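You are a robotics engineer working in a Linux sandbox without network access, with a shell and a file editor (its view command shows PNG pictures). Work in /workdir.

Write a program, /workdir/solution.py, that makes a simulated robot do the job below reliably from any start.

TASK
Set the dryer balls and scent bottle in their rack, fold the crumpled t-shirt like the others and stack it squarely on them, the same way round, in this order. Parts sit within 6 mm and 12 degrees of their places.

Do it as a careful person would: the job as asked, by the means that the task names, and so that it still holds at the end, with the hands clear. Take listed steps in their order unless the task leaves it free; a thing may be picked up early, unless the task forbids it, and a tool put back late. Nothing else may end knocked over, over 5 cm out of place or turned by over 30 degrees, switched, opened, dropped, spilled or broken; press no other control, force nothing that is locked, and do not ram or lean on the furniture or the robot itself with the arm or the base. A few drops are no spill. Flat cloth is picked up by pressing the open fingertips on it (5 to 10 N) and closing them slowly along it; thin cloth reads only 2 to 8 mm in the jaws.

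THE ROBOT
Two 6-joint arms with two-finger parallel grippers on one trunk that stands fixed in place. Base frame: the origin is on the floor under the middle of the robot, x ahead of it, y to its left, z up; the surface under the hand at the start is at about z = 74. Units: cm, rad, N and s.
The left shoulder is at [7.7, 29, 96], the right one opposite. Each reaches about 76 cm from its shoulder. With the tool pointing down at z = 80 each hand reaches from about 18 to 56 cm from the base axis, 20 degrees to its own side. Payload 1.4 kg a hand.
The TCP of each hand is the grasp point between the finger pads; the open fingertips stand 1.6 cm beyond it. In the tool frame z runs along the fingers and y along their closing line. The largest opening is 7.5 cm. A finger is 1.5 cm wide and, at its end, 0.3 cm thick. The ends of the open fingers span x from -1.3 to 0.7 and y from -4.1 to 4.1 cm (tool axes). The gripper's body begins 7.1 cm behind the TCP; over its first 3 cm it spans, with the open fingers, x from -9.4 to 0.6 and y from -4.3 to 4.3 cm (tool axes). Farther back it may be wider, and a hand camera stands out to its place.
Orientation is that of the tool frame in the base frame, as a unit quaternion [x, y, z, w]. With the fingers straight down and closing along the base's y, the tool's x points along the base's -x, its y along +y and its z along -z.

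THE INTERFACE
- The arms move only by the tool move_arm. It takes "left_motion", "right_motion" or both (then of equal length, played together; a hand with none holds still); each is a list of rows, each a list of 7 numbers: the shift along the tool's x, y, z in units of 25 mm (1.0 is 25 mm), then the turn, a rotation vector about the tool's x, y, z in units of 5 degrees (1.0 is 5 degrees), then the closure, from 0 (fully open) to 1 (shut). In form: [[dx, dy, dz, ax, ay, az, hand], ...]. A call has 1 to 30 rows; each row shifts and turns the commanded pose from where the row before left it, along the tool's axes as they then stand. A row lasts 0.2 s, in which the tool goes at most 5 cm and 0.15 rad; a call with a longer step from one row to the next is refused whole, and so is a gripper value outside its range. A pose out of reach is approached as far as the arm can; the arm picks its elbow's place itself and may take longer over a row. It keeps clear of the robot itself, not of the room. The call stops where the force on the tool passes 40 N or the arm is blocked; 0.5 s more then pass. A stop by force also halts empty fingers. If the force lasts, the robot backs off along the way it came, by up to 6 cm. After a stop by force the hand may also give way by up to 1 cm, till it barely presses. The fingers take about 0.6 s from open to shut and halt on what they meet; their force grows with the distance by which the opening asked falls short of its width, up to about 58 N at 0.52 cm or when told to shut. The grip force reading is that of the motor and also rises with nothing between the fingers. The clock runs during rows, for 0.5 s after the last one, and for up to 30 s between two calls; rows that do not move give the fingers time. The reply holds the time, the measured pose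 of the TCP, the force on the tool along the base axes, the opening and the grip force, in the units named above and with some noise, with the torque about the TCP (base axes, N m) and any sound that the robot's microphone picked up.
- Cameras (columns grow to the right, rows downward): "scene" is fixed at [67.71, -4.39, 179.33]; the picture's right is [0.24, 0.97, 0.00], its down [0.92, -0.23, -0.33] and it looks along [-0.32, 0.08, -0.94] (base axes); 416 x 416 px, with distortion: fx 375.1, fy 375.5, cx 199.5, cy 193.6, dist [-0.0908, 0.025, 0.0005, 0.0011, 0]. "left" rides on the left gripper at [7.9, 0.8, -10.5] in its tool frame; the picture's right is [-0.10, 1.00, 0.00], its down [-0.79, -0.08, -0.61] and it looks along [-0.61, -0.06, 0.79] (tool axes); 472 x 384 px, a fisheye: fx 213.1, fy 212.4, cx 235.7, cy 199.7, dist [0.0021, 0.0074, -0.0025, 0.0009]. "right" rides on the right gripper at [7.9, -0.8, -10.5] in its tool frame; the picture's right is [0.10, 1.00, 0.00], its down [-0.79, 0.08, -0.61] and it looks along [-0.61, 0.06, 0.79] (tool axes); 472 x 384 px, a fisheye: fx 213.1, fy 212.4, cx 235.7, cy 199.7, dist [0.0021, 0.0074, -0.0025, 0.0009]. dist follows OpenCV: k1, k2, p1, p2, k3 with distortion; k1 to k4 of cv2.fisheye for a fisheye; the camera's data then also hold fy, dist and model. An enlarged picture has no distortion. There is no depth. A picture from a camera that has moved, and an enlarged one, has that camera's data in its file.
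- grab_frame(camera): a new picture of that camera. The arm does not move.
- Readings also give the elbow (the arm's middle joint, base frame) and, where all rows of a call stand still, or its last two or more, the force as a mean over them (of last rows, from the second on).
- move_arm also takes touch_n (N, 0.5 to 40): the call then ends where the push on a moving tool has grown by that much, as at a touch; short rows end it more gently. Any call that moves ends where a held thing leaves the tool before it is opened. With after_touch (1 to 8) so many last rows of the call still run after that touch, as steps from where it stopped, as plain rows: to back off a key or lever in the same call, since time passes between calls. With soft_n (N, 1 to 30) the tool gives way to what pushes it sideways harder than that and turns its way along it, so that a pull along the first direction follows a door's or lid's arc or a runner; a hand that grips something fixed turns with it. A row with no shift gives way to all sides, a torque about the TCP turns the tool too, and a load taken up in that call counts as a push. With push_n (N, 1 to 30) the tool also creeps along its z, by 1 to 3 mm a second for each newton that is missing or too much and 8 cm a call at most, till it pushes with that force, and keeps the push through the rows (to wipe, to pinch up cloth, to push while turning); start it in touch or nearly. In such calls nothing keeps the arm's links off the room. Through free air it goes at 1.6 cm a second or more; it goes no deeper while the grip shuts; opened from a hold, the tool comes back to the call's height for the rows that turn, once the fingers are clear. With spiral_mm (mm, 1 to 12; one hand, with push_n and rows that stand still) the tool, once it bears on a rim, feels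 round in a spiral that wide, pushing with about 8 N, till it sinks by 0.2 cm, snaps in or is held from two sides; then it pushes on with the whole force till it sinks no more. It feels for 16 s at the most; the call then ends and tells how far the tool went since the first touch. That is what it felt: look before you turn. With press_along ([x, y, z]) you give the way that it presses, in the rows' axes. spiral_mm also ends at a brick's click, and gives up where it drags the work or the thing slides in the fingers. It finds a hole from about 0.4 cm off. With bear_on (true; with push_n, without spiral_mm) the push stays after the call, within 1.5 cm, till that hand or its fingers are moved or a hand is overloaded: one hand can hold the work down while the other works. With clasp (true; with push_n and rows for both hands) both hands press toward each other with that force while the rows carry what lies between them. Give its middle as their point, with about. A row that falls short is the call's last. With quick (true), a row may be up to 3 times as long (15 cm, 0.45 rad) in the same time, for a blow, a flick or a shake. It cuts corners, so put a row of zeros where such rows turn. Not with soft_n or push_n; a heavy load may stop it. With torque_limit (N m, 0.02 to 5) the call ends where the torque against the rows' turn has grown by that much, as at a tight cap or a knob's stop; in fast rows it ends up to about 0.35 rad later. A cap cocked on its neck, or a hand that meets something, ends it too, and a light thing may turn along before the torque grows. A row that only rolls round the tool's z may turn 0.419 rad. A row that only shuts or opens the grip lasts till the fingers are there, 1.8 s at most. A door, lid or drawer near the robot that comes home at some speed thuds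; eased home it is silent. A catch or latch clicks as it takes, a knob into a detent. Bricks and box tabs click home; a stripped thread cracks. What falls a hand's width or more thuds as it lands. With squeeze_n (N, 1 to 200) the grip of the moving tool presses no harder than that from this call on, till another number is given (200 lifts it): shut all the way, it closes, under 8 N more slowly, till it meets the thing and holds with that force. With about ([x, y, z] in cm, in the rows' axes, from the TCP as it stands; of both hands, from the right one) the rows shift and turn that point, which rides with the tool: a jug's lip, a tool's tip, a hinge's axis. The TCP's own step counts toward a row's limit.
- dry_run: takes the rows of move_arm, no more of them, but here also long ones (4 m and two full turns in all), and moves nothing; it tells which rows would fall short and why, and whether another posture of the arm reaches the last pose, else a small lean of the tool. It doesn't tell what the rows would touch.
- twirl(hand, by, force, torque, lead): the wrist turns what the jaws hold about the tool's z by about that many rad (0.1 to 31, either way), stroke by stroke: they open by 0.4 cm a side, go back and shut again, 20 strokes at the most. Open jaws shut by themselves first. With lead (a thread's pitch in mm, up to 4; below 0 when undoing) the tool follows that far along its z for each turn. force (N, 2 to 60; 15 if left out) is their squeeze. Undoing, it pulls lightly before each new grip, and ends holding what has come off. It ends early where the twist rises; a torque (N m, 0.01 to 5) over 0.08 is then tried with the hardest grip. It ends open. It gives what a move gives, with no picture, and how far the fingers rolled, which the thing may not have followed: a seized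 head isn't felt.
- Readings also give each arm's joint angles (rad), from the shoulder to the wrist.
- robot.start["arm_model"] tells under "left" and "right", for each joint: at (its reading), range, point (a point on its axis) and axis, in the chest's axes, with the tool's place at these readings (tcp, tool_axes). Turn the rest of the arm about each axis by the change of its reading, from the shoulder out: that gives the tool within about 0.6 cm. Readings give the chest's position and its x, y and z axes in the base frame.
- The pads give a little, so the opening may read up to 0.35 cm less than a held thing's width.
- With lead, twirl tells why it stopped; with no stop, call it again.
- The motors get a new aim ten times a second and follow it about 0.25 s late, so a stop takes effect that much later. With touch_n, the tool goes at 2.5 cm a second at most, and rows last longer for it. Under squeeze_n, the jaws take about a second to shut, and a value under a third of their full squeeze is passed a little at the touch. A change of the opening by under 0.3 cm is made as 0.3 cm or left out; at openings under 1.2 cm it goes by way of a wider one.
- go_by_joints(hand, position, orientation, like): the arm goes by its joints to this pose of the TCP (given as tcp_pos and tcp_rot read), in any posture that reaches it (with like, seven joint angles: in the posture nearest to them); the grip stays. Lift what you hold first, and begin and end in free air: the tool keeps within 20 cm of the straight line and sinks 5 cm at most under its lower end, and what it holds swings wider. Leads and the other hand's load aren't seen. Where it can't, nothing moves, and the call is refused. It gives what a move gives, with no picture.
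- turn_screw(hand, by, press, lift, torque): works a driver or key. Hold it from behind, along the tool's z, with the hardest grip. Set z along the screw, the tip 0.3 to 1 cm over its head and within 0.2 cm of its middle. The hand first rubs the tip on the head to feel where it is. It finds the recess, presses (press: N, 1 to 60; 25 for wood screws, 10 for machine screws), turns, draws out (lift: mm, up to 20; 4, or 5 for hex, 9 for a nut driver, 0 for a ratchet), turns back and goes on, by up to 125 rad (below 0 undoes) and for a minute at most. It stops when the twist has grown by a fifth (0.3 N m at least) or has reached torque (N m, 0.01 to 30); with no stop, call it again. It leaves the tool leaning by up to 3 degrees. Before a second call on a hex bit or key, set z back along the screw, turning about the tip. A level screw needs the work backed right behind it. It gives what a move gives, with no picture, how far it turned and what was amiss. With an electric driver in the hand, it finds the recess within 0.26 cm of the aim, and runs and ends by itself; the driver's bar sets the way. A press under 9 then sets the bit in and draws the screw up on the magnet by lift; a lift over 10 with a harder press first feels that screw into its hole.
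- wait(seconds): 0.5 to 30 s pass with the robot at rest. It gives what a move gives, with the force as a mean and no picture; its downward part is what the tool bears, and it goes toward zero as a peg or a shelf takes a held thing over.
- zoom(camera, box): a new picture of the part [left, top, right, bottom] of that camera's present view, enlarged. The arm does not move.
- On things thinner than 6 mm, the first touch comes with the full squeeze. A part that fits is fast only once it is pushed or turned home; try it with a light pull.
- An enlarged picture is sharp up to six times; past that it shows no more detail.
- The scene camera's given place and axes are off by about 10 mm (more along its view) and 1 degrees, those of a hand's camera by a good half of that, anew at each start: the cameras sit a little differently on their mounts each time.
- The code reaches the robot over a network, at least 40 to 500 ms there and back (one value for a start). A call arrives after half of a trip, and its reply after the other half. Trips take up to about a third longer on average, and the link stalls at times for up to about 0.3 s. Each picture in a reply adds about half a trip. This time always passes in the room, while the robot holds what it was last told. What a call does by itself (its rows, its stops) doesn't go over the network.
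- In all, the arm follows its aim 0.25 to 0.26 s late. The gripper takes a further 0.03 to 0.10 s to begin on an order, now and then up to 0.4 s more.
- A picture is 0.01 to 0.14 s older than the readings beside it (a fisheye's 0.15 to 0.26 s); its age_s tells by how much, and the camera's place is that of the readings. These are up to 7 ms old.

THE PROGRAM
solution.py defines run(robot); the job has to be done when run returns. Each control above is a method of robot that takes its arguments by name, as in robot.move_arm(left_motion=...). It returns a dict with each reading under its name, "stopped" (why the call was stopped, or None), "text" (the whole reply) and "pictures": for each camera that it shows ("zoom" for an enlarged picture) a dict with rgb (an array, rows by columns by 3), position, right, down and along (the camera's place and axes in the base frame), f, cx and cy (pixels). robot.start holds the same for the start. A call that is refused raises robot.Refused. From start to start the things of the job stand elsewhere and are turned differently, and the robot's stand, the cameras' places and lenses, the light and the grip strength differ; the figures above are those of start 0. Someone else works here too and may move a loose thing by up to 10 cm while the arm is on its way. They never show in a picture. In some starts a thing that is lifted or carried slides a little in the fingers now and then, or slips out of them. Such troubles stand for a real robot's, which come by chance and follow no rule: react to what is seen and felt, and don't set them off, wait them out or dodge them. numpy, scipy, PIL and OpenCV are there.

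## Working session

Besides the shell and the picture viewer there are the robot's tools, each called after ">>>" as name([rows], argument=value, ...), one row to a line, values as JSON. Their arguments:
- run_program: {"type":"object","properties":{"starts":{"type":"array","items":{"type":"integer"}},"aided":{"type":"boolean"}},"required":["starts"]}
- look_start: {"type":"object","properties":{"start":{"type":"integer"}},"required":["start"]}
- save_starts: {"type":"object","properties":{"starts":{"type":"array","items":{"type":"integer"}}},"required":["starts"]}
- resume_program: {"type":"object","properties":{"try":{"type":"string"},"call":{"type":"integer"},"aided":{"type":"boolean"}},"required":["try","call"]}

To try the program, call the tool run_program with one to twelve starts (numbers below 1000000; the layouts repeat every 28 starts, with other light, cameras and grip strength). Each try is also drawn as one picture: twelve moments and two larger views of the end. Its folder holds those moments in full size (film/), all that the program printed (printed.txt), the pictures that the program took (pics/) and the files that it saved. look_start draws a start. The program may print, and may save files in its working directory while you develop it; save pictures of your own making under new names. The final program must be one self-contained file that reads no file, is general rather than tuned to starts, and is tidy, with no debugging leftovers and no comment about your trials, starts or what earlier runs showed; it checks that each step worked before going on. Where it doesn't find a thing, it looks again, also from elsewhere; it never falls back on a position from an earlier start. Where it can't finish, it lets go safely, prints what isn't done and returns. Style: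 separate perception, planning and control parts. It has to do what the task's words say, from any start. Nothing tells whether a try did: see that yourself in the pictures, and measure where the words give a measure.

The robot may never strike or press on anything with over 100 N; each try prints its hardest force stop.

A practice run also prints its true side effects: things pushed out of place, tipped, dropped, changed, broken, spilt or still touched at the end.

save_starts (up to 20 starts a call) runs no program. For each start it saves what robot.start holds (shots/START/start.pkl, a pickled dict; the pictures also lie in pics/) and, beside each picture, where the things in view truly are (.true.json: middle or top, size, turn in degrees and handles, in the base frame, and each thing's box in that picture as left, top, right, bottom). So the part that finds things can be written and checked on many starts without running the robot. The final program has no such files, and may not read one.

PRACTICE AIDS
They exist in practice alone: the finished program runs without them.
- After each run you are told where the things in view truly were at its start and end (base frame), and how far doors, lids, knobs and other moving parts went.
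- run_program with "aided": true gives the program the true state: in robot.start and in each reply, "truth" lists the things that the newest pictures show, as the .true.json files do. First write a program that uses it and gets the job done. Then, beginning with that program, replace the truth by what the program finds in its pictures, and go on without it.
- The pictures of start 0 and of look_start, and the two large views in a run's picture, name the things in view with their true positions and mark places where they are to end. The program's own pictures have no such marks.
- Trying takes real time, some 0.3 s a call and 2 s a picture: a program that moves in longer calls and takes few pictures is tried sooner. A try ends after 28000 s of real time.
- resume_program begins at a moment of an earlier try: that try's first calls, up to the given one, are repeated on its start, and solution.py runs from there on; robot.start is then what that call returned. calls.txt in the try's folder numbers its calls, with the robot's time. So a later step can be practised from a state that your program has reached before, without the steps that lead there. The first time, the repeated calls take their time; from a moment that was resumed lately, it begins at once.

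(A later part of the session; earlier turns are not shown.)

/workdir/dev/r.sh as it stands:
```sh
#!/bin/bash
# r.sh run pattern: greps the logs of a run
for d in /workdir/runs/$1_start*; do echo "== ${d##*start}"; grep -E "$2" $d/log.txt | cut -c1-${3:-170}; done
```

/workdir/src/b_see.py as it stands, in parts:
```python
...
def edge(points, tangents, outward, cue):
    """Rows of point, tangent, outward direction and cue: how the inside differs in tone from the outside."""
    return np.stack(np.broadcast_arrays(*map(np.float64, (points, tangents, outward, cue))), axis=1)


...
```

>>> run_program(starts=[0,1,3,4,5,6,11,14,18,22,23,26], aided=true)

```text
start 0: the program ran to its end; ended at 807 s after 605 calls; force stops 0; side effects: none; picture: runs/054_start0/film.png
truly, at the start (base frame, cm): wooden ball rack middle [43.7, 32.5, 74.9], turned 52.0 degrees; wool dryer ball middle [33.1, 14.4, 76.6], turned 109.0 degrees; wool dryer ball middle [34.1, -15.7, 76.6], turned -49.0 degrees; wool dryer ball middle [44.7, 9.2, 76.6], turned 97.0 degrees; wool dryer ball middle [67.0, 13.1, 76.6], turned 160.0 degrees; wool dryer ball middle [34.4, 4.3, 76.6], turned -27.0 degrees; wool dryer ball middle [32.4, -31.6, 76.6], turned 64.0 degrees; scent bottle middle [36.9, -5.1, 77.2], turned -6.0 degrees; teal t-shirt middle [52.2, -14.0, 76.2], its own corners (two of the hem, then the upper outer ends) [[47.1, -16.4, 74.3], [52.6, -13.4, 74.2], [55.4, -20.2, 74.1], [47.8, -2.5, 74.1]], the middle of its top edge [56.7, -10.5, 74.2], 22% lying open
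truly, at the end (base frame, cm): wooden ball rack middle [43.6, 32.5, 74.9], turned 52.0 degrees; wool dryer ball middle [52.3, 30.0, 77.5], turned 110.0 degrees; wool dryer ball middle [43.1, 28.6, 77.5], turned -26.0 degrees; wool dryer ball middle [47.2, 33.9, 77.5], turned 89.0 degrees; wool dryer ball middle [38.1, 32.7, 77.5], turned 141.0 degrees; wool dryer ball middle [48.3, 24.7, 77.5], turned 77.0 degrees; wool dryer ball middle [42.2, 37.9, 77.5], turned 168.0 degrees; scent bottle middle [35.8, 38.6, 77.7], turned 61.0 degrees; teal t-shirt middle [56.8, -13.7, 75.3], its own corners (two of the hem, then the upper outer ends) [[54.2, -5.0, 77.2], [59.2, 0.2, 75.6], [38.6, -9.3, 74.1], [59.9, -23.4, 77.8]], the middle of its top edge [51.8, -27.3, 75.4], 53% lying open; folded teal t-shirt middle [56.2, -53.7, 77.1], turned -91.0 degrees; folded teal t-shirt middle [56.0, -53.5, 75.0], turned -93.0 degrees
Spreading the shirt: the arm fell short of a pose.
Spreading the shirt: the arm fell short of a pose.
Spreading the shirt: the arm fell short of a pose.
Spreading the shirt: the arm fell short of a pose.
Spreading the shirt: the arm fell short of a pose.
Spreading the shirt: the arm fell short of a pose.
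Spreading the shirt: the arm fell short of a pose.
Spreading the shirt: the arm fell short of a pose.
Spreading the shirt: the arm fell short of a pose.
Spreading the shirt: the arm fell short of a pose.
Clearing the table: the arm fell short of a pose.
Spreading the shirt: the arm fell short of a pose.
Not done: the shirt could not be spread out

start 1: the program ran to its end; ended at 1031 s after 709 calls; force stops 1, the hardest at 40 N; side effects: none; picture: runs/054_start1/film.png
truly, at the start (base frame, cm): wooden ball rack middle [59.0, 29.1, 74.9], turned 78.0 degrees; wool dryer ball middle [48.3, 6.1, 76.6], turned -13.0 degrees; wool dryer ball middle [33.5, -2.9, 76.6], turned -130.0 degrees; wool dryer ball middle [61.0, 9.6, 76.6], turned -63.0 degrees; wool dryer ball middle [42.5, -3.1, 76.6], turned 58.0 degrees; wool dryer ball middle [42.2, -13.2, 76.6], turned -74.0 degrees; wool dryer ball middle [44.7, -23.3, 76.6], turned -38.0 degrees; scent bottle middle [55.1, -32.2, 77.2], turned -172.0 degrees; teal t-shirt middle [61.8, -19.5, 76.2], its own corners (two of the hem, then the upper outer ends) [[56.6, -21.4, 74.3], [62.2, -18.9, 74.2], [64.6, -25.9, 74.1], [58.3, -7.7, 74.2]], the middle of its top edge [66.6, -16.3, 74.2], 22% lying open; folded teal t-shirt middle [52.1, -48.0, 77.1], turned -82.0 degrees; folded teal t-shirt middle [52.1, -47.1, 75.0], turned -84.0 degrees
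truly, at the end (base frame, cm): wooden ball rack middle [58.8, 29.1, 74.9], turned 78.0 degrees; wool dryer ball middle [61.4, 31.9, 77.5], turned -7.0 degrees; wool dryer ball middle [67.7, 30.6, 77.5], turned -93.0 degrees; wool dryer ball middle [53.7, 26.8, 77.5], turned -80.0 degrees; wool dryer ball middle [66.4, 24.1, 77.6], turned 138.0 degrees; wool dryer ball middle [60.0, 25.5, 77.5], turned -78.0 degrees; wool dryer ball middle [55.1, 33.3, 77.5], turned 48.0 degrees; scent bottle middle [50.6, 30.6, 77.0], turned 83.0 degrees; teal t-shirt middle [48.7, -49.8, 79.5], its own corners (two of the hem, then the upper outer ends) [[54.4, -46.8, 79.6], [54.9, -48.2, 79.2], [48.5, -53.5, 79.7], [45.0, -36.9, 75.8]], the middle of its top edge [59.4, -52.2, 80.3], 30% lying open; folded teal t-shirt middle [52.1, -48.0, 77.1], turned -82.0 degrees; folded teal t-shirt middle [52.1, -47.1, 75.0], turned -84.0 degrees; wooden tray middle [50.0, 73.0, 75.1], turned -90.0 degrees
Racking a bottle: the bottle does not go into its socket.
Spreading the shirt: the arm was stopped in row 2 (left hand): the force on the tool passed its limit at 40 N (the readings are from after the stop) (hand on the other arm).
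Done.

start 3: the program ran to its end; ended at 1242 s after 952 calls; force stops 1, the hardest at 40 N; side effects: none; picture: runs/054_start3/film.png
truly, at the start (base frame, cm): wooden ball rack middle [47.7, 28.1, 74.9], turned -123.0 degrees; wool dryer ball middle [45.4, 7.5, 76.6], turned 142.0 degrees; wool dryer ball middle [40.4, -10.7, 76.6], turned -173.0 degrees; wool dryer ball middle [57.7, 3.4, 76.6], turned 76.0 degrees; wool dryer ball middle [34.9, 5.4, 76.6], turned 11.0 degrees; wool dryer ball middle [42.3, -29.7, 76.6], turned 165.0 degrees; wool dryer ball middle [35.7, -19.8, 76.6], turned -127.0 degrees; scent bottle middle [42.5, -20.4, 77.2], turned 17.0 degrees; teal t-shirt middle [61.4, -20.5, 76.2], its own corners (two of the hem, then the upper outer ends) [[56.8, -23.6, 74.3], [61.7, -19.8, 74.2], [65.6, -26.1, 74.1], [55.3, -9.8, 74.2]], the middle of its top edge [65.4, -16.3, 74.2], 22% lying open
truly, at the end (base frame, cm): wooden ball rack middle [47.7, 28.1, 74.9], turned -123.0 degrees; wool dryer ball middle [49.7, 22.9, 77.5], turned 95.0 degrees; wool dryer ball middle [47.9, 32.0, 77.5], turned -150.0 degrees; wool dryer ball middle [38.8, 29.9, 77.5], turned 46.0 degrees; wool dryer ball middle [53.2, 28.4, 77.5], turned -14.0 degrees; wool dryer ball middle [44.2, 26.5, 77.5], turned -141.0 degrees; wool dryer ball middle [42.4, 35.5, 77.5], turned -77.0 degrees; scent bottle middle [56.0, 22.7, 77.7], turned 75.0 degrees; teal t-shirt middle [55.7, -7.4, 75.8], its own corners (two of the hem, then the upper outer ends) [[53.1, -11.6, 78.0], [67.4, -27.2, 75.1], [45.1, -3.2, 74.5], [54.5, 7.1, 74.1]], the middle of its top edge [64.3, 9.9, 76.3], 35% lying open; folded teal t-shirt middle [60.7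, -53.0, 75.0], turned -109.0 degrees; folded teal t-shirt middle [60.9, -53.4, 77.1], turned -106.0 degrees
Spreading the shirt: the arm fell short of a pose.
Spreading the shirt: the arm was stopped in row 2 (right hand): the force on the tool passed its limit at 40 N (the readings are from after the stop).
Spreading the shirt: the arm fell short of a pose.
Letting the shirt go: the arm fell short of a pose.
Clearing the table: the arm fell short of a pose.
Clearing the table: the arm fell short of a pose.
Clearing the table: the arm fell short of a pose.
Spreading the shirt: the arm fell short of a pose.
Not done: the shirt could not be spread out

start 4: the program ran to its end; ended at 629 s after 468 calls; force stops 0; side effects: none; picture: runs/054_start4/film.png
truly, at the start (base frame, cm): wooden ball rack middle [31.6, 39.9, 74.9], turned 31.0 degrees; wool dryer ball middle [28.4, 10.7, 76.6], turned -80.0 degrees; wool dryer ball middle [25.9, 20.0, 76.6], turned 52.0 degrees; wool dryer ball middle [44.1, 11.3, 76.6], turned -127.0 degrees; wool dryer ball middle [49.4, 26.0, 76.6], turned -148.0 degrees; wool dryer ball middle [26.2, -24.3, 76.6], turned 19.0 degrees; wool dryer ball middle [28.2, -0.2, 76.6], turned -133.0 degrees; scent bottle middle [26.8, -11.7, 77.2], turned 144.0 degrees; teal t-shirt middle [40.2, -0.9, 76.2], its own corners (two of the hem, then the upper outer ends) [[34.8, -1.9, 74.3], [40.8, -0.4, 74.2], [41.8, -7.7, 74.1], [38.9, 11.4, 74.2]], the middle of its top edge [45.5, 1.4, 74.2], 21% lying open
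truly, at the end (base frame, cm): wooden ball rack middle [31.0, 40.1, 74.9], turned 33.0 degrees; wool dryer ball middle [25.8, 42.1, 77.5], turned -128.0 degrees; wool dryer ball middle [31.4, 45.7, 77.5], turned 53.0 degrees; wool dryer ball middle [35.0, 40.2, 77.5], turned 105.0 degrees; wool dryer ball middle [38.4, 34.8, 77.5], turned -125.0 degrees; wool dryer ball middle [32.9, 31.1, 77.4], turned 104.0 degrees; wool dryer ball middle [29.3, 36.6, 77.5], turned -63.0 degrees; scent bottle middle [25.6, 48.6, 77.7], turned -158.0 degrees; teal t-shirt middle [45.7, -39.3, 79.6], its own corners (two of the hem, then the upper outer ends) [[54.0, -31.8, 78.8], [56.1, -39.5, 79.1], [47.0, -45.1, 79.1], [41.2, -32.3, 79.1]], the middle of its top edge [55.7, -33.8, 79.1], 27% lying open; wooden tray middle [35.0, 83.0, 75.1], turned -90.0 degrees; folded teal t-shirt middle [49.2, -39.5, 77.1], turned -74.0 degrees; folded teal t-shirt middle [49.1, -38.7, 75.0], turned -76.0 degrees
Racking a ball: the ball is not where it was.
Spreading the shirt: the arm fell short of a pose.
Letting the shirt go: the arm fell short of a pose.
Folding the shirt in half: the left hand holds no cloth.
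Done.

start 5: the program ran to its end; ended at 1274 s after 811 calls; force stops 2, the hardest at 40 N; side effects: none; picture: runs/054_start5/film.png
truly, at the start (base frame, cm): wooden ball rack middle [40.8, 1.0, 74.9], turned 98.0 degrees; wool dryer ball middle [60.7, -14.8, 76.6], turned 80.0 degrees; wool dryer ball middle [46.1, -15.7, 76.6], turned -77.0 degrees; wool dryer ball middle [60.9, -5.5, 76.6], turned 21.0 degrees; wool dryer ball middle [32.1, -14.6, 76.6], turned -140.0 degrees; wool dryer ball middle [30.6, -25.5, 76.6], turned -121.0 degrees; wool dryer ball middle [36.9, -48.0, 76.6], turned 153.0 degrees; scent bottle middle [37.9, -36.6, 77.2], turned -31.0 degrees; teal t-shirt middle [52.2, -34.0, 76.2], its own corners (two of the hem, then the upper outer ends) [[47.1, -36.3, 74.3], [52.6, -33.4, 74.2], [55.4, -40.2, 74.1], [47.8, -22.5, 74.1]], the middle of its top edge [56.7, -30.5, 74.2], 22% lying open; wooden tray middle [45.0, 53.0, 75.1], turned -90.0 degrees
truly, at the end (base frame, cm): wooden ball rack middle [40.4, 2.0, 74.9], turned 100.0 degrees; wool dryer ball middle [41.7, 5.7, 77.5], turned -157.0 degrees; wool dryer ball middle [43.1, -0.8, 77.5], turned -3.0 degrees; wool dryer ball middle [35.4, 4.5, 77.6], turned 100.0 degrees; wool dryer ball middle [49.5, 0.4, 77.5], turned -145.0 degrees; wool dryer ball middle [36.6, -2.0, 77.5], turned -55.0 degrees; wool dryer ball middle [48.2, 6.8, 77.5], turned 175.0 degrees; scent bottle middle [30.6, 0.1, 77.7], turned 26.0 degrees; teal t-shirt middle [45.0, -75.3, 79.7], its own corners (two of the hem, then the upper outer ends) [[51.8, -79.9, 79.3], [49.0, -81.8, 79.1], [48.4, -78.4, 79.4], [45.8, -73.3, 78.7]], the middle of its top edge [54.8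, -81.0, 79.7], 27% lying open; wooden tray middle [45.0, 53.0, 75.1], turned -90.0 degrees; folded teal t-shirt middle [47.6, -74.9, 77.1], turned -117.0 degrees; folded teal t-shirt middle [47.4, -74.0, 75.0], turned -120.0 degrees
Racking a ball: the ball is not where it was.
Spreading the shirt: the left hand holds no cloth.
Spreading the shirt: the arm was stopped in row 3 (left hand): the force on the tool passed its limit at 40 N (the readings are from after the stop).
Spreading the shirt: the arm was stopped in row 1 (left hand): the force on the tool passed its limit at 40 N (the readings are from after the stop).
Spreading the shirt: the arm fell short of a pose.
Spreading the shirt: the arm was stopped in row 3 (left hand): the held thing left the tool.
Done.

start 6: the program ran to its end; ended at 760 s after 424 calls; force stops 0; side effects: none; picture: runs/054_start6/film.png
truly, at the start (base frame, cm): wooden ball rack middle [36.3, 18.9, 74.9], turned 176.0 degrees; wool dryer ball middle [42.4, -1.5, 76.6], turned 37.0 degrees; wool dryer ball middle [65.2, -1.3, 76.6], turned 160.0 degrees; wool dryer ball middle [54.1, 4.6, 76.6], turned 12.0 degrees; wool dryer ball middle [37.8, -11.1, 76.6], turned 175.0 degrees; wool dryer ball middle [29.0, -20.3, 76.6], turned -143.0 degrees; wool dryer ball middle [45.3, -39.1, 76.6], turned -176.0 degrees; scent bottle middle [36.3, -25.4, 77.2], turned -50.0 degrees; teal t-shirt middle [54.4, -20.8, 76.2], its own corners (two of the hem, then the upper outer ends) [[49.3, -23.0, 74.3], [54.8, -20.2, 74.2], [57.6, -27.0, 74.1], [50.1, -9.2, 74.2]], the middle of its top edge [59.0, -17.3, 74.2], 22% lying open
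truly, at the end (base frame, cm): wooden ball rack middle [36.0, 19.1, 74.9], turned 175.0 degrees; wool dryer ball middle [39.0, 14.3, 77.5], turned 115.0 degrees; wool dryer ball middle [33.6, 27.8, 77.6], turned -107.0 degrees; wool dryer ball middle [40.1, 27.1, 77.5], turned -30.0 degrees; wool dryer ball middle [39.5, 20.7, 77.5], turned 144.0 degrees; wool dryer ball middle [32.4, 14.9, 77.5], turned -70.0 degrees; wool dryer ball middle [32.9, 21.3, 77.5], turned -48.0 degrees; scent bottle middle [35.2, 9.1, 77.7], turned 4.0 degrees; teal t-shirt middle [48.4, -59.0, 77.7], its own corners (two of the hem, then the upper outer ends) [[53.8, -43.7, 74.4], [53.3, -62.8, 79.5], [52.3, -67.4, 78.6], [47.6, -48.2, 76.5]], the middle of its top edge [61.2, -60.3, 78.4], 38% lying open; wooden tray middle [45.0, 63.0, 75.1], turned -90.0 degrees; folded teal t-shirt middle [50.8, -65.0, 77.1], turned -82.0 degrees; folded teal t-shirt middle [50.8, -64.1, 75.0], turned -85.0 degrees
Spreading the shirt: the arm was stopped in row 4 (left hand): the held thing left the tool.
Spreading the shirt: the left hand holds no cloth.
Clearing the table: the arm fell short of a pose.
Done.

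start 11: the program ran to its end; ended at 744 s after 459 calls; force stops 1, the hardest at 40 N; side effects: none; picture: runs/054_start11/film.png
truly, at the start (base frame, cm): wooden ball rack middle [61.0, 17.3, 74.9], turned -113.0 degrees; wool dryer ball middle [32.1, 14.3, 76.6], turned -162.0 degrees; wool dryer ball middle [39.8, 11.0, 76.6], turned -94.0 degrees; wool dryer ball middle [29.9, -7.4, 76.6], turned 8.0 degrees; wool dryer ball middle [41.3, 2.7, 76.6], turned 70.0 degrees; wool dryer ball middle [53.4, -0.5, 76.6], turned -77.0 degrees; wool dryer ball middle [42.6, -26.8, 76.6], turned 177.0 degrees; scent bottle middle [22.0, -0.6, 77.2], turned -113.0 degrees; teal t-shirt middle [50.7, -17.5, 76.2], its own corners (two of the hem, then the upper outer ends) [[45.7, -20.0, 74.3], [51.1, -17.0, 74.2], [54.1, -23.7, 74.1], [46.1, -6.1, 74.2]], the middle of its top edge [55.2, -13.9, 74.2], 22% lying open; folded teal t-shirt middle [52.4, -45.1, 77.1], turned -88.0 degrees; folded teal t-shirt middle [52.2, -44.8, 75.0], turned -91.0 degrees
truly, at the end (base frame, cm): wooden ball rack middle [62.9, 16.7, 74.9], turned -112.0 degrees; wool dryer ball middle [65.9, 11.9, 77.5], turned -111.0 degrees; wool dryer ball middle [59.8, 14.5, 77.5], turned -129.0 degrees; wool dryer ball middle [68.3, 18.1, 77.6], turned 37.0 degrees; wool dryer ball middle [62.2, 20.6, 77.5], turned 106.0 degrees; wool dryer ball middle [56.3, 23.0, 77.5], turned -44.0 degrees; wool dryer ball middle [53.8, 16.9, 77.5], turned -172.0 degrees; scent bottle middle [72.3, 12.9, 77.7], turned -75.0 degrees; teal t-shirt middle [44.8, -13.8, 75.6], its own corners (two of the hem, then the upper outer ends) [[47.2, -6.6, 75.3], [46.6, -7.4, 76.9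], [55.7, -18.6, 75.2], [27.1, -11.7, 74.6]], the middle of its top edge [49.3, -23.3, 76.8], 41% lying open; folded teal t-shirt middle [52.4, -45.1, 77.1], turned -88.0 degrees; folded teal t-shirt middle [52.2, -44.8, 75.0], turned -91.0 degrees
Spreading the shirt: the arm fell short of a pose.
Clearing the table: the arm fell short of a pose.
Spreading the shirt: the arm fell short of a pose.
Letting the shirt go: the arm fell short of a pose.
Folding the shirt in half: the right hand holds no cloth.
Folding the shirt in half: the left arm cannot carry the shirt there.
Folding the shirt in half: the arm fell short of a pose.
Not done: folding the shirt in half did not work

start 14: the program ran to its end; ended at 663 s after 408 calls; force stops 0; side effects: none; picture: runs/054_start14/film.png
truly, at the start (base frame, cm): wooden ball rack middle [55.9, 34.9, 74.9], turned 93.0 degrees; wool dryer ball middle [47.6, 3.8, 76.6], turned -4.0 degrees; wool dryer ball middle [67.3, 3.4, 76.6], turned -174.0 degrees; wool dryer ball middle [53.1, 21.6, 76.6], turned 3.0 degrees; wool dryer ball middle [41.5, 19.9, 76.6], turned 33.0 degrees; wool dryer ball middle [43.2, -5.8, 76.6], turned 35.0 degrees; wool dryer ball middle [35.1, -21.6, 76.6], turned -111.0 degrees; scent bottle middle [42.5, -15.3, 77.2], turned 22.0 degrees; teal t-shirt middle [57.2, -14.0, 76.2], its own corners (two of the hem, then the upper outer ends) [[52.1, -16.4, 74.3], [57.6, -13.4, 74.2], [60.4, -20.2, 74.1], [52.8, -2.5, 74.1]], the middle of its top edge [61.7, -10.5, 74.2], 22% lying open
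truly, at the end (base frame, cm): wooden ball rack middle [55.9, 34.9, 74.9], turned 93.0 degrees; wool dryer ball middle [64.5, 32.0, 77.5], turned 97.0 degrees; wool dryer ball middle [51.6, 31.4, 77.5], turned -173.0 degrees; wool dryer ball middle [58.1, 31.7, 77.5], turned -13.0 degrees; wool dryer ball middle [64.2, 38.6, 77.6], turned 55.0 degrees; wool dryer ball middle [57.7, 38.3, 77.5], turned 92.0 degrees; wool dryer ball middle [51.2, 37.9, 77.5], turned -37.0 degrees; scent bottle middle [46.0, 34.4, 77.7], turned 104.0 degrees; teal t-shirt middle [56.3, -43.0, 79.6], its own corners (two of the hem, then the upper outer ends) [[64.4, -42.3, 78.7], [64.2, -46.7, 79.4], [54.2, -44.1, 79.9], [51.2, -35.7, 80.6]], the middle of its top edge [68.5, -45.0, 78.3], 26% lying open; wooden tray middle [50.0, 73.0, 75.1], turned -90.0 degrees
Racking a ball: the ball is not where it was.
Done.

start 18: the program ran to its end; ended at 604 s after 411 calls; force stops 1, the hardest at 40 N; side effects: none; picture: runs/054_start18/film.png
truly, at the start (base frame, cm): wooden ball rack middle [46.0, 16.3, 74.9], turned 32.0 degrees; wool dryer ball middle [29.5, 3.3, 76.6], turned 2.0 degrees; wool dryer ball middle [48.8, -11.9, 76.6], turned -170.0 degrees; wool dryer ball middle [43.2, -4.1, 76.6], turned 110.0 degrees; wool dryer ball middle [28.6, 12.9, 76.6], turned 172.0 degrees; wool dryer ball middle [25.0, -15.0, 76.6], turned 8.0 degrees; wool dryer ball middle [33.5, -4.8, 76.6], turned 92.0 degrees; scent bottle middle [22.3, -42.2, 77.2], turned -97.0 degrees; teal t-shirt middle [42.2, -24.0, 76.2], its own corners (two of the hem, then the upper outer ends) [[37.1, -26.4, 74.3], [42.6, -23.4, 74.2], [45.4, -30.2, 74.1], [37.8,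 -12.5, 74.1]], the middle of its top edge [46.7, -20.5, 74.2], 22% lying open
truly, at the end (base frame, cm): wooden ball rack middle [45.6, 16.5, 74.9], turned 33.0 degrees; wool dryer ball middle [47.3, 7.5, 77.5], turned 85.0 degrees; wool dryer ball middle [45.9, 22.1, 77.5], turned -151.0 degrees; wool dryer ball middle [43.9, 12.9, 77.5], turned 68.0 degrees; wool dryer ball middle [49.5, 16.7, 77.5], turned 167.0 degrees; wool dryer ball middle [40.4, 18.5, 77.5], turned -56.0 degrees; wool dryer ball middle [53.0, 11.2, 77.5], turned -141.0 degrees; scent bottle middle [40.2, 24.9, 77.7], turned -89.0 degrees; teal t-shirt middle [36.4, -53.7, 77.1], its own corners (two of the hem, then the upper outer ends) [[43.8, -40.8, 74.7], [42.1, -46.9, 75.2], [36.1, -75.7, 75.3], [31.1, -42.6, 75.3]], the middle of its top edge [46.9, -55.3, 76.8], 39% lying open; wooden tray middle [35.0, 63.0, 75.1], turned -90.0 degrees; folded teal t-shirt middle [36.4, -62.9, 77.1], turned -62.0 degrees; folded teal t-shirt middle [36.0, -63.4, 75.0], turned -63.0 degrees
Spreading the shirt: the arm was stopped in row 13 (right hand): the held thing left the tool.
Clearing the table: the arm was stopped in row 4 (right hand): the force on the tool passed its limit at 40 N (the readings are from after the stop).
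Done.

start 22: the program ran to its end; ended at 205 s after 126 calls; force stops 0; side effects: db ball5 is still touched; picture: runs/054_start22/film.png
truly, at the start (base frame, cm): wooden ball rack middle [34.9, 36.3, 74.9], turned -57.0 degrees; wool dryer ball middle [35.3, 17.1, 76.6], turned 146.0 degrees; wool dryer ball middle [45.0, 18.6, 76.6], turned 114.0 degrees; wool dryer ball middle [55.8, 10.1, 76.6], turned 120.0 degrees; wool dryer ball middle [34.0, -18.4, 76.6], turned 70.0 degrees; wool dryer ball middle [25.8, 4.8, 76.6], turned 4.0 degrees; wool dryer ball middle [18.7, -3.3, 76.6], turned 85.0 degrees; scent bottle middle [26.9, -7.5, 77.2], turned 39.0 degrees; teal t-shirt middle [42.2, -4.0, 76.2], its own corners (two of the hem, then the upper outer ends) [[37.1, -6.3, 74.3], [42.6, -3.4, 74.2], [45.4, -10.2, 74.1], [37.8, 7.5, 74.1]], the middle of its top edge [46.7, -0.5, 74.2], 22% lying open; folded teal t-shirt middle [41.8, -36.8, 77.1], turned -105.0 degrees; folded teal t-shirt middle [41.6, -36.5, 75.0], turned -108.0 degrees
truly, at the end (base frame, cm): wooden ball rack middle [34.9, 36.3, 74.9], turned -57.0 degrees; wool dryer ball middle [40.4, 36.0, 77.5], turned -132.0 degrees; wool dryer ball middle [36.9, 41.5, 77.5], turned -103.0 degrees; wool dryer ball middle [31.5, 38.0, 77.5], turned 176.0 degrees; wool dryer ball middle [34.0, -18.4, 76.6], turned 70.0 degrees; wool dryer ball middle [35.0, 32.5, 77.5], turned 93.0 degrees; wool dryer ball middle [18.2, -2.6, 77.7], turned 84.0 degrees; scent bottle middle [43.5, 41.7, 77.7], turned 134.0 degrees; teal t-shirt middle [42.2, -4.0, 76.2], its own corners (two of the hem, then the upper outer ends) [[37.1, -6.3, 74.3], [42.6, -3.4, 74.2], [45.4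, -10.2, 74.1], [37.8, 7.5, 74.1]], the middle of its top edge [46.7, -0.5, 74.2], 22% lying open; folded teal t-shirt middle [41.8, -36.8, 77.1], turned -105.0 degrees; folded teal t-shirt middle [41.6, -36.5, 75.0], turned -108.0 degrees
Racking a ball: the ball is not where it was.
Racking a ball: the arm fell short of a pose.
CRASH Trouble('the arm fell short of a pose') [('set_aside', 1734), ('set_down', 1738), ('travel', 1456), ('move', 1449)]

start 23: the program ran to its end; ended at 551 s after 347 calls; force stops 0; side effects: none; picture: runs/054_start23/film.png
truly, at the start (base frame, cm): wooden ball rack middle [48.8, 25.1, 74.9], turned 79.0 degrees; wool dryer ball middle [37.6, -1.1, 76.6], turned 116.0 degrees; wool dryer ball middle [39.0, 7.9, 76.6], turned -44.0 degrees; wool dryer ball middle [52.2, 2.6, 76.6], turned 12.0 degrees; wool dryer ball middle [28.4, -0.7, 76.6], turned 102.0 degrees; wool dryer ball middle [27.3, -14.5, 76.6], turned 58.0 degrees; wool dryer ball middle [27.3, -26.0, 76.6], turned -69.0 degrees; scent bottle middle [32.2, -36.9, 77.2], turned -117.0 degrees; teal t-shirt middle [51.0, -23.8, 76.2], its own corners (two of the hem, then the upper outer ends) [[46.7, -27.3, 74.3], [51.3, -23.1, 74.2], [55.8, -28.9, 74.1], [43.9, -13.8, 74.2]], the middle of its top edge [54.6, -19.2, 74.2], 22% lying open; folded teal t-shirt middle [50.6, -43.1, 77.1], turned -88.0 degrees; folded teal t-shirt middle [50.5, -42.7, 75.0], turned -91.0 degrees
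truly, at the end (base frame, cm): wooden ball rack middle [48.8, 25.1, 74.9], turned 79.0 degrees; wool dryer ball middle [56.5, 20.2, 77.5], turned 51.0 degrees; wool dryer ball middle [57.8, 26.7, 77.5], turned -15.0 degrees; wool dryer ball middle [45.1, 29.2, 77.5], turned 34.0 degrees; wool dryer ball middle [51.3, 27.9, 77.5], turned 153.0 degrees; wool dryer ball middle [50.1, 21.4, 77.5], turned 113.0 degrees; wool dryer ball middle [43.7, 22.8, 77.5], turned -46.0 degrees; scent bottle middle [39.0, 27.1, 77.7], turned 9.0 degrees; teal t-shirt middle [46.0, -40.4, 79.2], its own corners (two of the hem, then the upper outer ends) [[54.8, -35.3, 78.8], [56.0, -42.3, 79.2], [44.8, -46.1, 79.1], [39.6, -33.3, 77.7]], the middle of its top edge [58.5, -40.3, 78.3], 27% lying open; wooden tray middle [40.0, 68.0, 75.1], turned -90.0 degrees; folded teal t-shirt middle [50.6, -43.1, 77.1], turned -88.0 degrees; folded teal t-shirt middle [50.5, -42.7, 75.0], turned -91.0 degrees
Spreading the shirt: the arm fell short of a pose.
Done.

start 26: the program ran to its end; ended at 529 s after 366 calls; force stops 0; side effects: none; picture: runs/054_start26/film.png
truly, at the start (base frame, cm): wooden ball rack middle [46.7, 35.5, 74.9], turned -16.0 degrees; wool dryer ball middle [33.7, 11.2, 76.6], turned 19.0 degrees; wool dryer ball middle [64.5, 14.1, 76.6], turned 130.0 degrees; wool dryer ball middle [44.1, 13.3, 76.6], turned 150.0 degrees; wool dryer ball middle [31.6, 42.8, 76.6], turned -39.0 degrees; wool dryer ball middle [38.6, 1.3, 76.6], turned 6.0 degrees; wool dryer ball middle [30.2, -7.6, 76.6], turned -179.0 degrees; scent bottle middle [37.9, -7.5, 77.2], turned -137.0 degrees; teal t-shirt middle [57.1, -5.3, 76.2], its own corners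 (two of the hem, then the upper outer ends) [[51.7, -6.8, 74.3], [57.6, -4.8, 74.2], [59.3, -12.0, 74.1], [54.7, 6.7, 74.1]], the middle of its top edge [62.2, -2.6, 74.2], 22% lying open
truly, at the end (base frame, cm): wooden ball rack middle [44.4, 34.4, 74.9], turned -7.0 degrees; wool dryer ball middle [41.6, 39.4, 77.5], turned 31.0 degrees; wool dryer ball middle [40.1, 26.3, 77.5], turned 95.0 degrees; wool dryer ball middle [40.8, 32.9, 77.5], turned 149.0 degrees; wool dryer ball middle [48.2, 38.5, 77.6], turned -93.0 degrees; wool dryer ball middle [46.6, 25.6, 77.5], turned -36.0 degrees; wool dryer ball middle [47.4, 32.0, 77.5], turned -45.0 degrees; scent bottle middle [45.7, 44.4, 77.7], turned -68.0 degrees; teal t-shirt middle [43.8, -40.7, 79.5], its own corners (two of the hem, then the upper outer ends) [[51.8, -39.7, 79.5], [52.3, -45.4, 79.0], [44.9, -40.7, 78.6], [40.0, -31.2, 77.9]], the middle of its top edge [55.7, -39.0, 78.3], 27% lying open; folded teal t-shirt middle [48.4, -41.0, 77.1], turned -89.0 degrees; folded teal t-shirt middle [48.2, -40.6, 75.0], turned -92.0 degrees; wooden tray middle [45.0, 83.0, 75.1], turned -90.0 degrees
Spreading the shirt: the arm fell short of a pose.
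Letting the shirt go: the arm fell short of a pose.
Done.
```

```bash
cd /workdir; dev/r.sh 054 'SHORT|STOP' 330 | sed -E 's/array\(//g; s/\]\),/]/g; s/ +/ /g; s/np.float64//g; s/'"'"'//g; s/ hand out of reach//; s/\(1 is at the shoulder\)//' | cut -c1-250
```

```text
== 0
216 310.3 !! SHORT {left, approached as far as the arm can: row 1 (row 1: the arm would meet the other arm; short by 2.4 cm and 0.087 rad)} {left: [29.7, 5.5, 77.6] right: [ 29.4, -15.8, 79. ])}
266 392.6 !! SHORT {left, approached as far as the arm can: row 22 (row 22: the arm would meet the other arm; short by 1.8 cm and 0.052 rad)} {left: [31.9, 6.3, 78.1] right: [ 30.1, -12.7, 77.3])}
384 528.5 !! SHORT {left, approached as far as the arm can: row 22 (row 22: the arm would meet the other arm; short by 1.8 cm and 0.035 rad), right hand out of reach, approached as far as the arm can: row 22 (row 22: the arm would meet the other arm;
398 544.2 !! SHORT {left, approached as far as the arm can: row 22 (row 22: the arm would meet the other arm; short by 3.0 cm and 0.07 rad), right hand out of reach, approached as far as the arm can: row 22 (row 22: the arm would meet the other arm; 
412 559.9 !! SHORT {left, approached as far as the arm can: row 22 (row 22: the arm would meet the other arm; short by 3.2 cm and 0.07 rad), right hand out of reach, approached as far as the arm can: row 22 (row 22: the arm would meet the other arm; 
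426 575.8 !! SHORT {left, approached as far as the arm can: row 22 (row 22: the arm would meet the other arm; short by 3.8 cm and 0.07 rad), right hand out of reach, approached as far as the arm can: row 22 (row 22: the arm would meet the other arm; 
440 591.4 !! SHORT {left, approached as far as the arm can: row 22 (row 22: the arm would meet the other arm; short by 3.4 cm and 0.07 rad), right hand out of reach, approached as far as the arm can: row 22 (row 22: the arm would meet the other arm; 
454 607.1 !! SHORT {left, approached as far as the arm can: row 22 (row 22: the arm would meet the other arm; short by 3.6 cm and 0.07 rad), right hand out of reach, approached as far as the arm can: row 22 (row 22: the arm would meet the other arm; 
468 622.9 !! SHORT {left, approached as far as the arm can: row 22 (row 22: the arm would meet the other arm; short by 3.3 cm and 0.07 rad), right hand out of reach, approached as far as the arm can: row 22 (row 22: the arm would meet the other arm; 
482 638.5 !! STOP stopped in row 23 (left hand): the arm was blocked (arm near the other arm); the commanded pose is now the measured one {left: [65. , 16.1, 87.9] right: [41.6, 7.1, 87.6])}
483 639.5 !! STOP stopped in row 2 (left hand): the arm was blocked (arm near the other arm); the commanded pose is now the measured one {left: [65. , 15.2, 87.3] right: [41.4, 7.7, 87.2])}
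484 640.6 !! SHORT {left, approached as far as the arm can: row 2 (row 2: the arm would meet the other arm; short by 3.1 cm and 0.052 rad), right hand out of reach, approached as far as the arm can: row 2 (row 2: the arm would meet the other arm; sho
485 641.5 !! SHORT {right, approached as far as the arm can: row 1 (row 1: the arm would meet the other arm; short by 3.3 cm and 0.0 rad)} {left: [65.9, 13. , 87.9] right: [39.6, 11.1, 86.1])}
500 662.1 !! SHORT {left, approached as far as the arm can: row 22 (row 22: the arm would meet the other arm; short by 3.2 cm and 0.07 rad), right hand out of reach, approached as far as the arm can: row 22 (row 22: the arm would meet the other arm; 
== 1
437 601.8 !! STOP stopped in row 2 (left hand): the force on the tool passed its limit at 40 N (the readings are from after the stop) (hand on the other arm); the commanded pose is now the measured one {left: [ 31. , -22.2, 76.6] right: [ 38.9, -39.3
== 11
227 354.2 !! SHORT {left, approached as far as the arm can: row 21 (row 21: the arm would meet the other arm; short by 0.9 cm and 0.035 rad)} {left: [29.6, 2. , 77.4] right: [ 28.8, -21.6, 77. ])}
230 357.5 !! SHORT {right, approached as far as the arm can: row 2 (row 2: the arm would meet the other arm; short by 2.8 cm and 0.0 rad)} {left: [29.2, 2.5, 87.6] right: [ 28.5, -21.7, 84.4])}
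270 427.8 !! SHORT {left, approached as far as the arm can: row 22 (row 22: the arm would meet the other arm; short by 1.4 cm and 0.035 rad)} {left: [31.2, -0.7, 77.2] right: [ 28. , -21.9, 76.7])}
272 429.8 !! SHORT {right, approached as far as the arm can: row 1 (row 1: the arm would meet the other arm; short by 2.2 cm and 0.0 rad)} {left: [31. , -0.4, 78.7] right: [ 27.4, -22.2, 76.7])}
404 654.1 !! STOP stopped in row 1 (right hand): the force on the tool passed its limit at 40 N (the readings are from after the stop); the commanded pose is now the measured one {left: [26.7, -2.1, 74.8] right: [ 25.8, -17.4, 76. ])}
456 738.0 !! SHORT {left, approached as far as the arm can: row 3 (row 3: the arm would meet the other arm; short by 0.4 cm and 0.017 rad)} {left: [20.9, -2.9, 94.1] right: [ 19.7, -16.8, 94.9])}
== 14
== 18
190 292.8 !! STOP stopped in row 13 (right hand): the held thing left the tool; the commanded pose is now the measured one {left: [ 31.9, -13.7, 111.9] right: [ 33.2, -27.5, 113.2])}
385 562.1 !! STOP stopped in row 4 (right hand): the force on the tool passed its limit at 40 N (the readings are from after the stop); the commanded pose is now the measured one {left: [59.9, -7.5, 86.6])}
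== 22
125 202.7 !! SHORT {left, approached as far as the arm can: "row 1 (row 1: the arm would meet the robots body; short by 0.8 cm and 0.0 rad)"} {left: [17.9, -2.5, 79.6] right: [ 19.9, -57.1, 95.8])}
126 204.6 !! SHORT {left, approached as far as the arm can: "row 1 (row 1: the arm would meet the robots body; short by 3.1 cm and 0.035 rad)"} {left: [17.9, -2.5, 79.6] right: [ 19.9, -57.1, 95.8])}
== 23
205 328.5 !! SHORT {left, approached as far as the arm can: row 22 (row 22: the arm would meet the other arm; short by 1.6 cm and 0.052 rad), right hand out of reach, approached as far as the arm can: row 22 (row 22: the arm would meet the other arm;
== 26
222 305.9 !! STOP stopped in row 19 (right hand): the arm was blocked; the commanded pose is now the measured one {left: [28.3, 56.3, 94.7] right: [ 28.3, -56.6, 94.5])}
240 335.8 !! SHORT {left, approached as far as the arm can: row 22 (row 22: the arm would meet the other arm; short by 0.5 cm and 0.017 rad)} {left: [30.1, 5.4, 77.4] right: [ 31.2, -14.4, 77.4])}
242 337.9 !! SHORT {right, approached as far as the arm can: row 2 (row 2: the arm would meet the other arm; short by 0.9 cm and 0.0 rad)} {left: [29.7, 5.9, 81.7] right: [ 30.2, -15.3, 80.5])}
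281 398.4 !! STOP stopped in row 23 (right hand): the arm was blocked; the commanded pose is now the measured one {right: [ 22.1, -56.4, 95.7])}
342 496.7 !! STOP stopped in row 12 (right hand): the arm was blocked; the commanded pose is now the measured one {right: [ 24.9, -56.8, 95.4])}
363 526.6 !! STOP stopped in row 11 (right hand): the arm was blocked; the commanded pose is now the measured one {right: [ 20.9, -56.4, 96.1])}
== 3
253 361.6 !! SHORT {right, approached as far as the arm can: row 4 (row 4: the arm would meet the other arm; short by 1.0 cm and 0.087 rad)} {left: [28.9, 8.7, 82.1] right: [28.6, -9.8, 80.5])}
441 626.8 !! STOP stopped in row 2 (right hand): the force on the tool passed its limit at 40 N (the readings are from after the stop); the commanded pose is now the measured one {right: [ 71.7, -17.1, 78.8])}
519 683.6 !! SHORT {left, approached as far as the arm can: row 4 (row 4: the arm would meet the other arm; short by 0.5 cm and 0.0 rad)} {left: [ 30.9, -13.1, 84.4] right: [ 46. , -17.2, 84.8])}
521 685.4 !! SHORT {left, approached as far as the arm can: row 1 (row 1: the arm would meet the other arm; short by 2.0 cm and 0.035 rad)} {left: [ 30.8, -13. , 85.1] right: [ 46.1, -17. , 87.2])}
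522 686.4 !! SHORT {left, approached as far as the arm can: row 2 (row 2: the arm would meet the other arm; short by 2.1 cm and 0.052 rad), right hand out of reach, approached as far as the arm can: row 2 (row 2: the arm would meet the other arm; sho
523 687.4 !! SHORT {left, approached as far as the arm can: row 2 (row 2: the arm would meet the other arm; short by 4.0 cm and 0.087 rad)} {left: [ 32.3, -11.6, 85.6] right: [ 46.1, -17.4, 87.6])}
524 688.4 !! SHORT {right, approached as far as the arm can: row 2 (row 2: the arm would meet the other arm; short by 3.6 cm and 0.052 rad)} {left: [ 32.3, -11.6, 85.6] right: [ 46.1, -17.4, 87.6])}
614 817.7 !! STOP stopped in row 24 (left hand): the arm was blocked (arm near the other arm); the commanded pose is now the measured one {left: [66.1, 18. , 87.2] right: [44.5, 9.3, 87.5])}
615 818.7 !! SHORT {left, approached as far as the arm can: row 2 (row 2: the arm would meet the other arm; short by 1.2 cm and 0.017 rad), right hand out of reach, approached as far as the arm can: row 2 (row 2: the arm would meet the other arm; sho
== 4
290 373.8 !! SHORT {left, approached as far as the arm can: row 22 (row 22: the arm would meet the other arm; short by 2.0 cm and 0.07 rad)} {left: [29.3, 8.2, 77.9] right: [ 30.6, -12.7, 77.5])}
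292 376.1 !! SHORT {right, approached as far as the arm can: row 1 (row 1: the arm would meet the other arm; short by 2.4 cm and 0.035 rad)} {left: [28.5, 9. , 79.5] right: [ 30.7, -12.6, 77.6])}
331 434.3 !! STOP stopped in row 23 (right hand): the arm was blocked; the commanded pose is now the measured one {right: [ 23.3, -56.6, 95.5])}
332 435.4 !! STOP stopped in row 1 (right hand): the arm was blocked; the commanded pose is now the measured one {right: [ 21.7, -56.6, 95.7])}
369 488.9 !! STOP stopped in row 20 (right hand): the arm was blocked; the commanded pose is now the measured one {right: [ 20.8, -56.8, 95.7])}
465 626.8 !! STOP stopped in row 12 (right hand): the arm was blocked; the commanded pose is now the measured one {right: [ 22. , -56.6, 96.1])}
== 5
367 562.1 !! STOP stopped in row 3 (left hand): the force on the tool passed its limit at 40 N (the readings are from after the stop); the commanded pose is now the measured one {left: [ 49.5, -14.6, 77.1] right: [ 63.8, -38.3, 78.2])}
566 874.4 !! STOP stopped in row 1 (left hand): the force on the tool passed its limit at 40 N (the readings are from after the stop); the commanded pose is now the measured one {left: [ 28.4, -32.9, 77.6])}
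597 930.6 !! SHORT {right, approached as far as the arm can: row 23 (row 23: the arm would meet the other arm; short by 1.3 cm and 0.017 rad)} {left: [ 35.6, -12.6, 88.1] right: [57.7, -9.9, 90.3])}
684 1079.1 !! STOP stopped in row 3 (left hand): the held thing left the tool; the commanded pose is now the measured one {left: [57.8, -4.9, 78.8])}
== 6
203 368.1 !! STOP stopped in row 4 (left hand): the held thing left the tool; the commanded pose is now the measured one {left: [ 34.3, 8. , 108.9] right: [ 35. , -24.7, 106.5])}
248 434.6 !! SHORT {left, approached as far as the arm can: row 2 (row 2: the arm would meet the other arm; short by 3.1 cm and 0.0 rad)} {left: [36.1, -8.5, 83.7] right: [ 60.7, -24.9, 86.5])}
```

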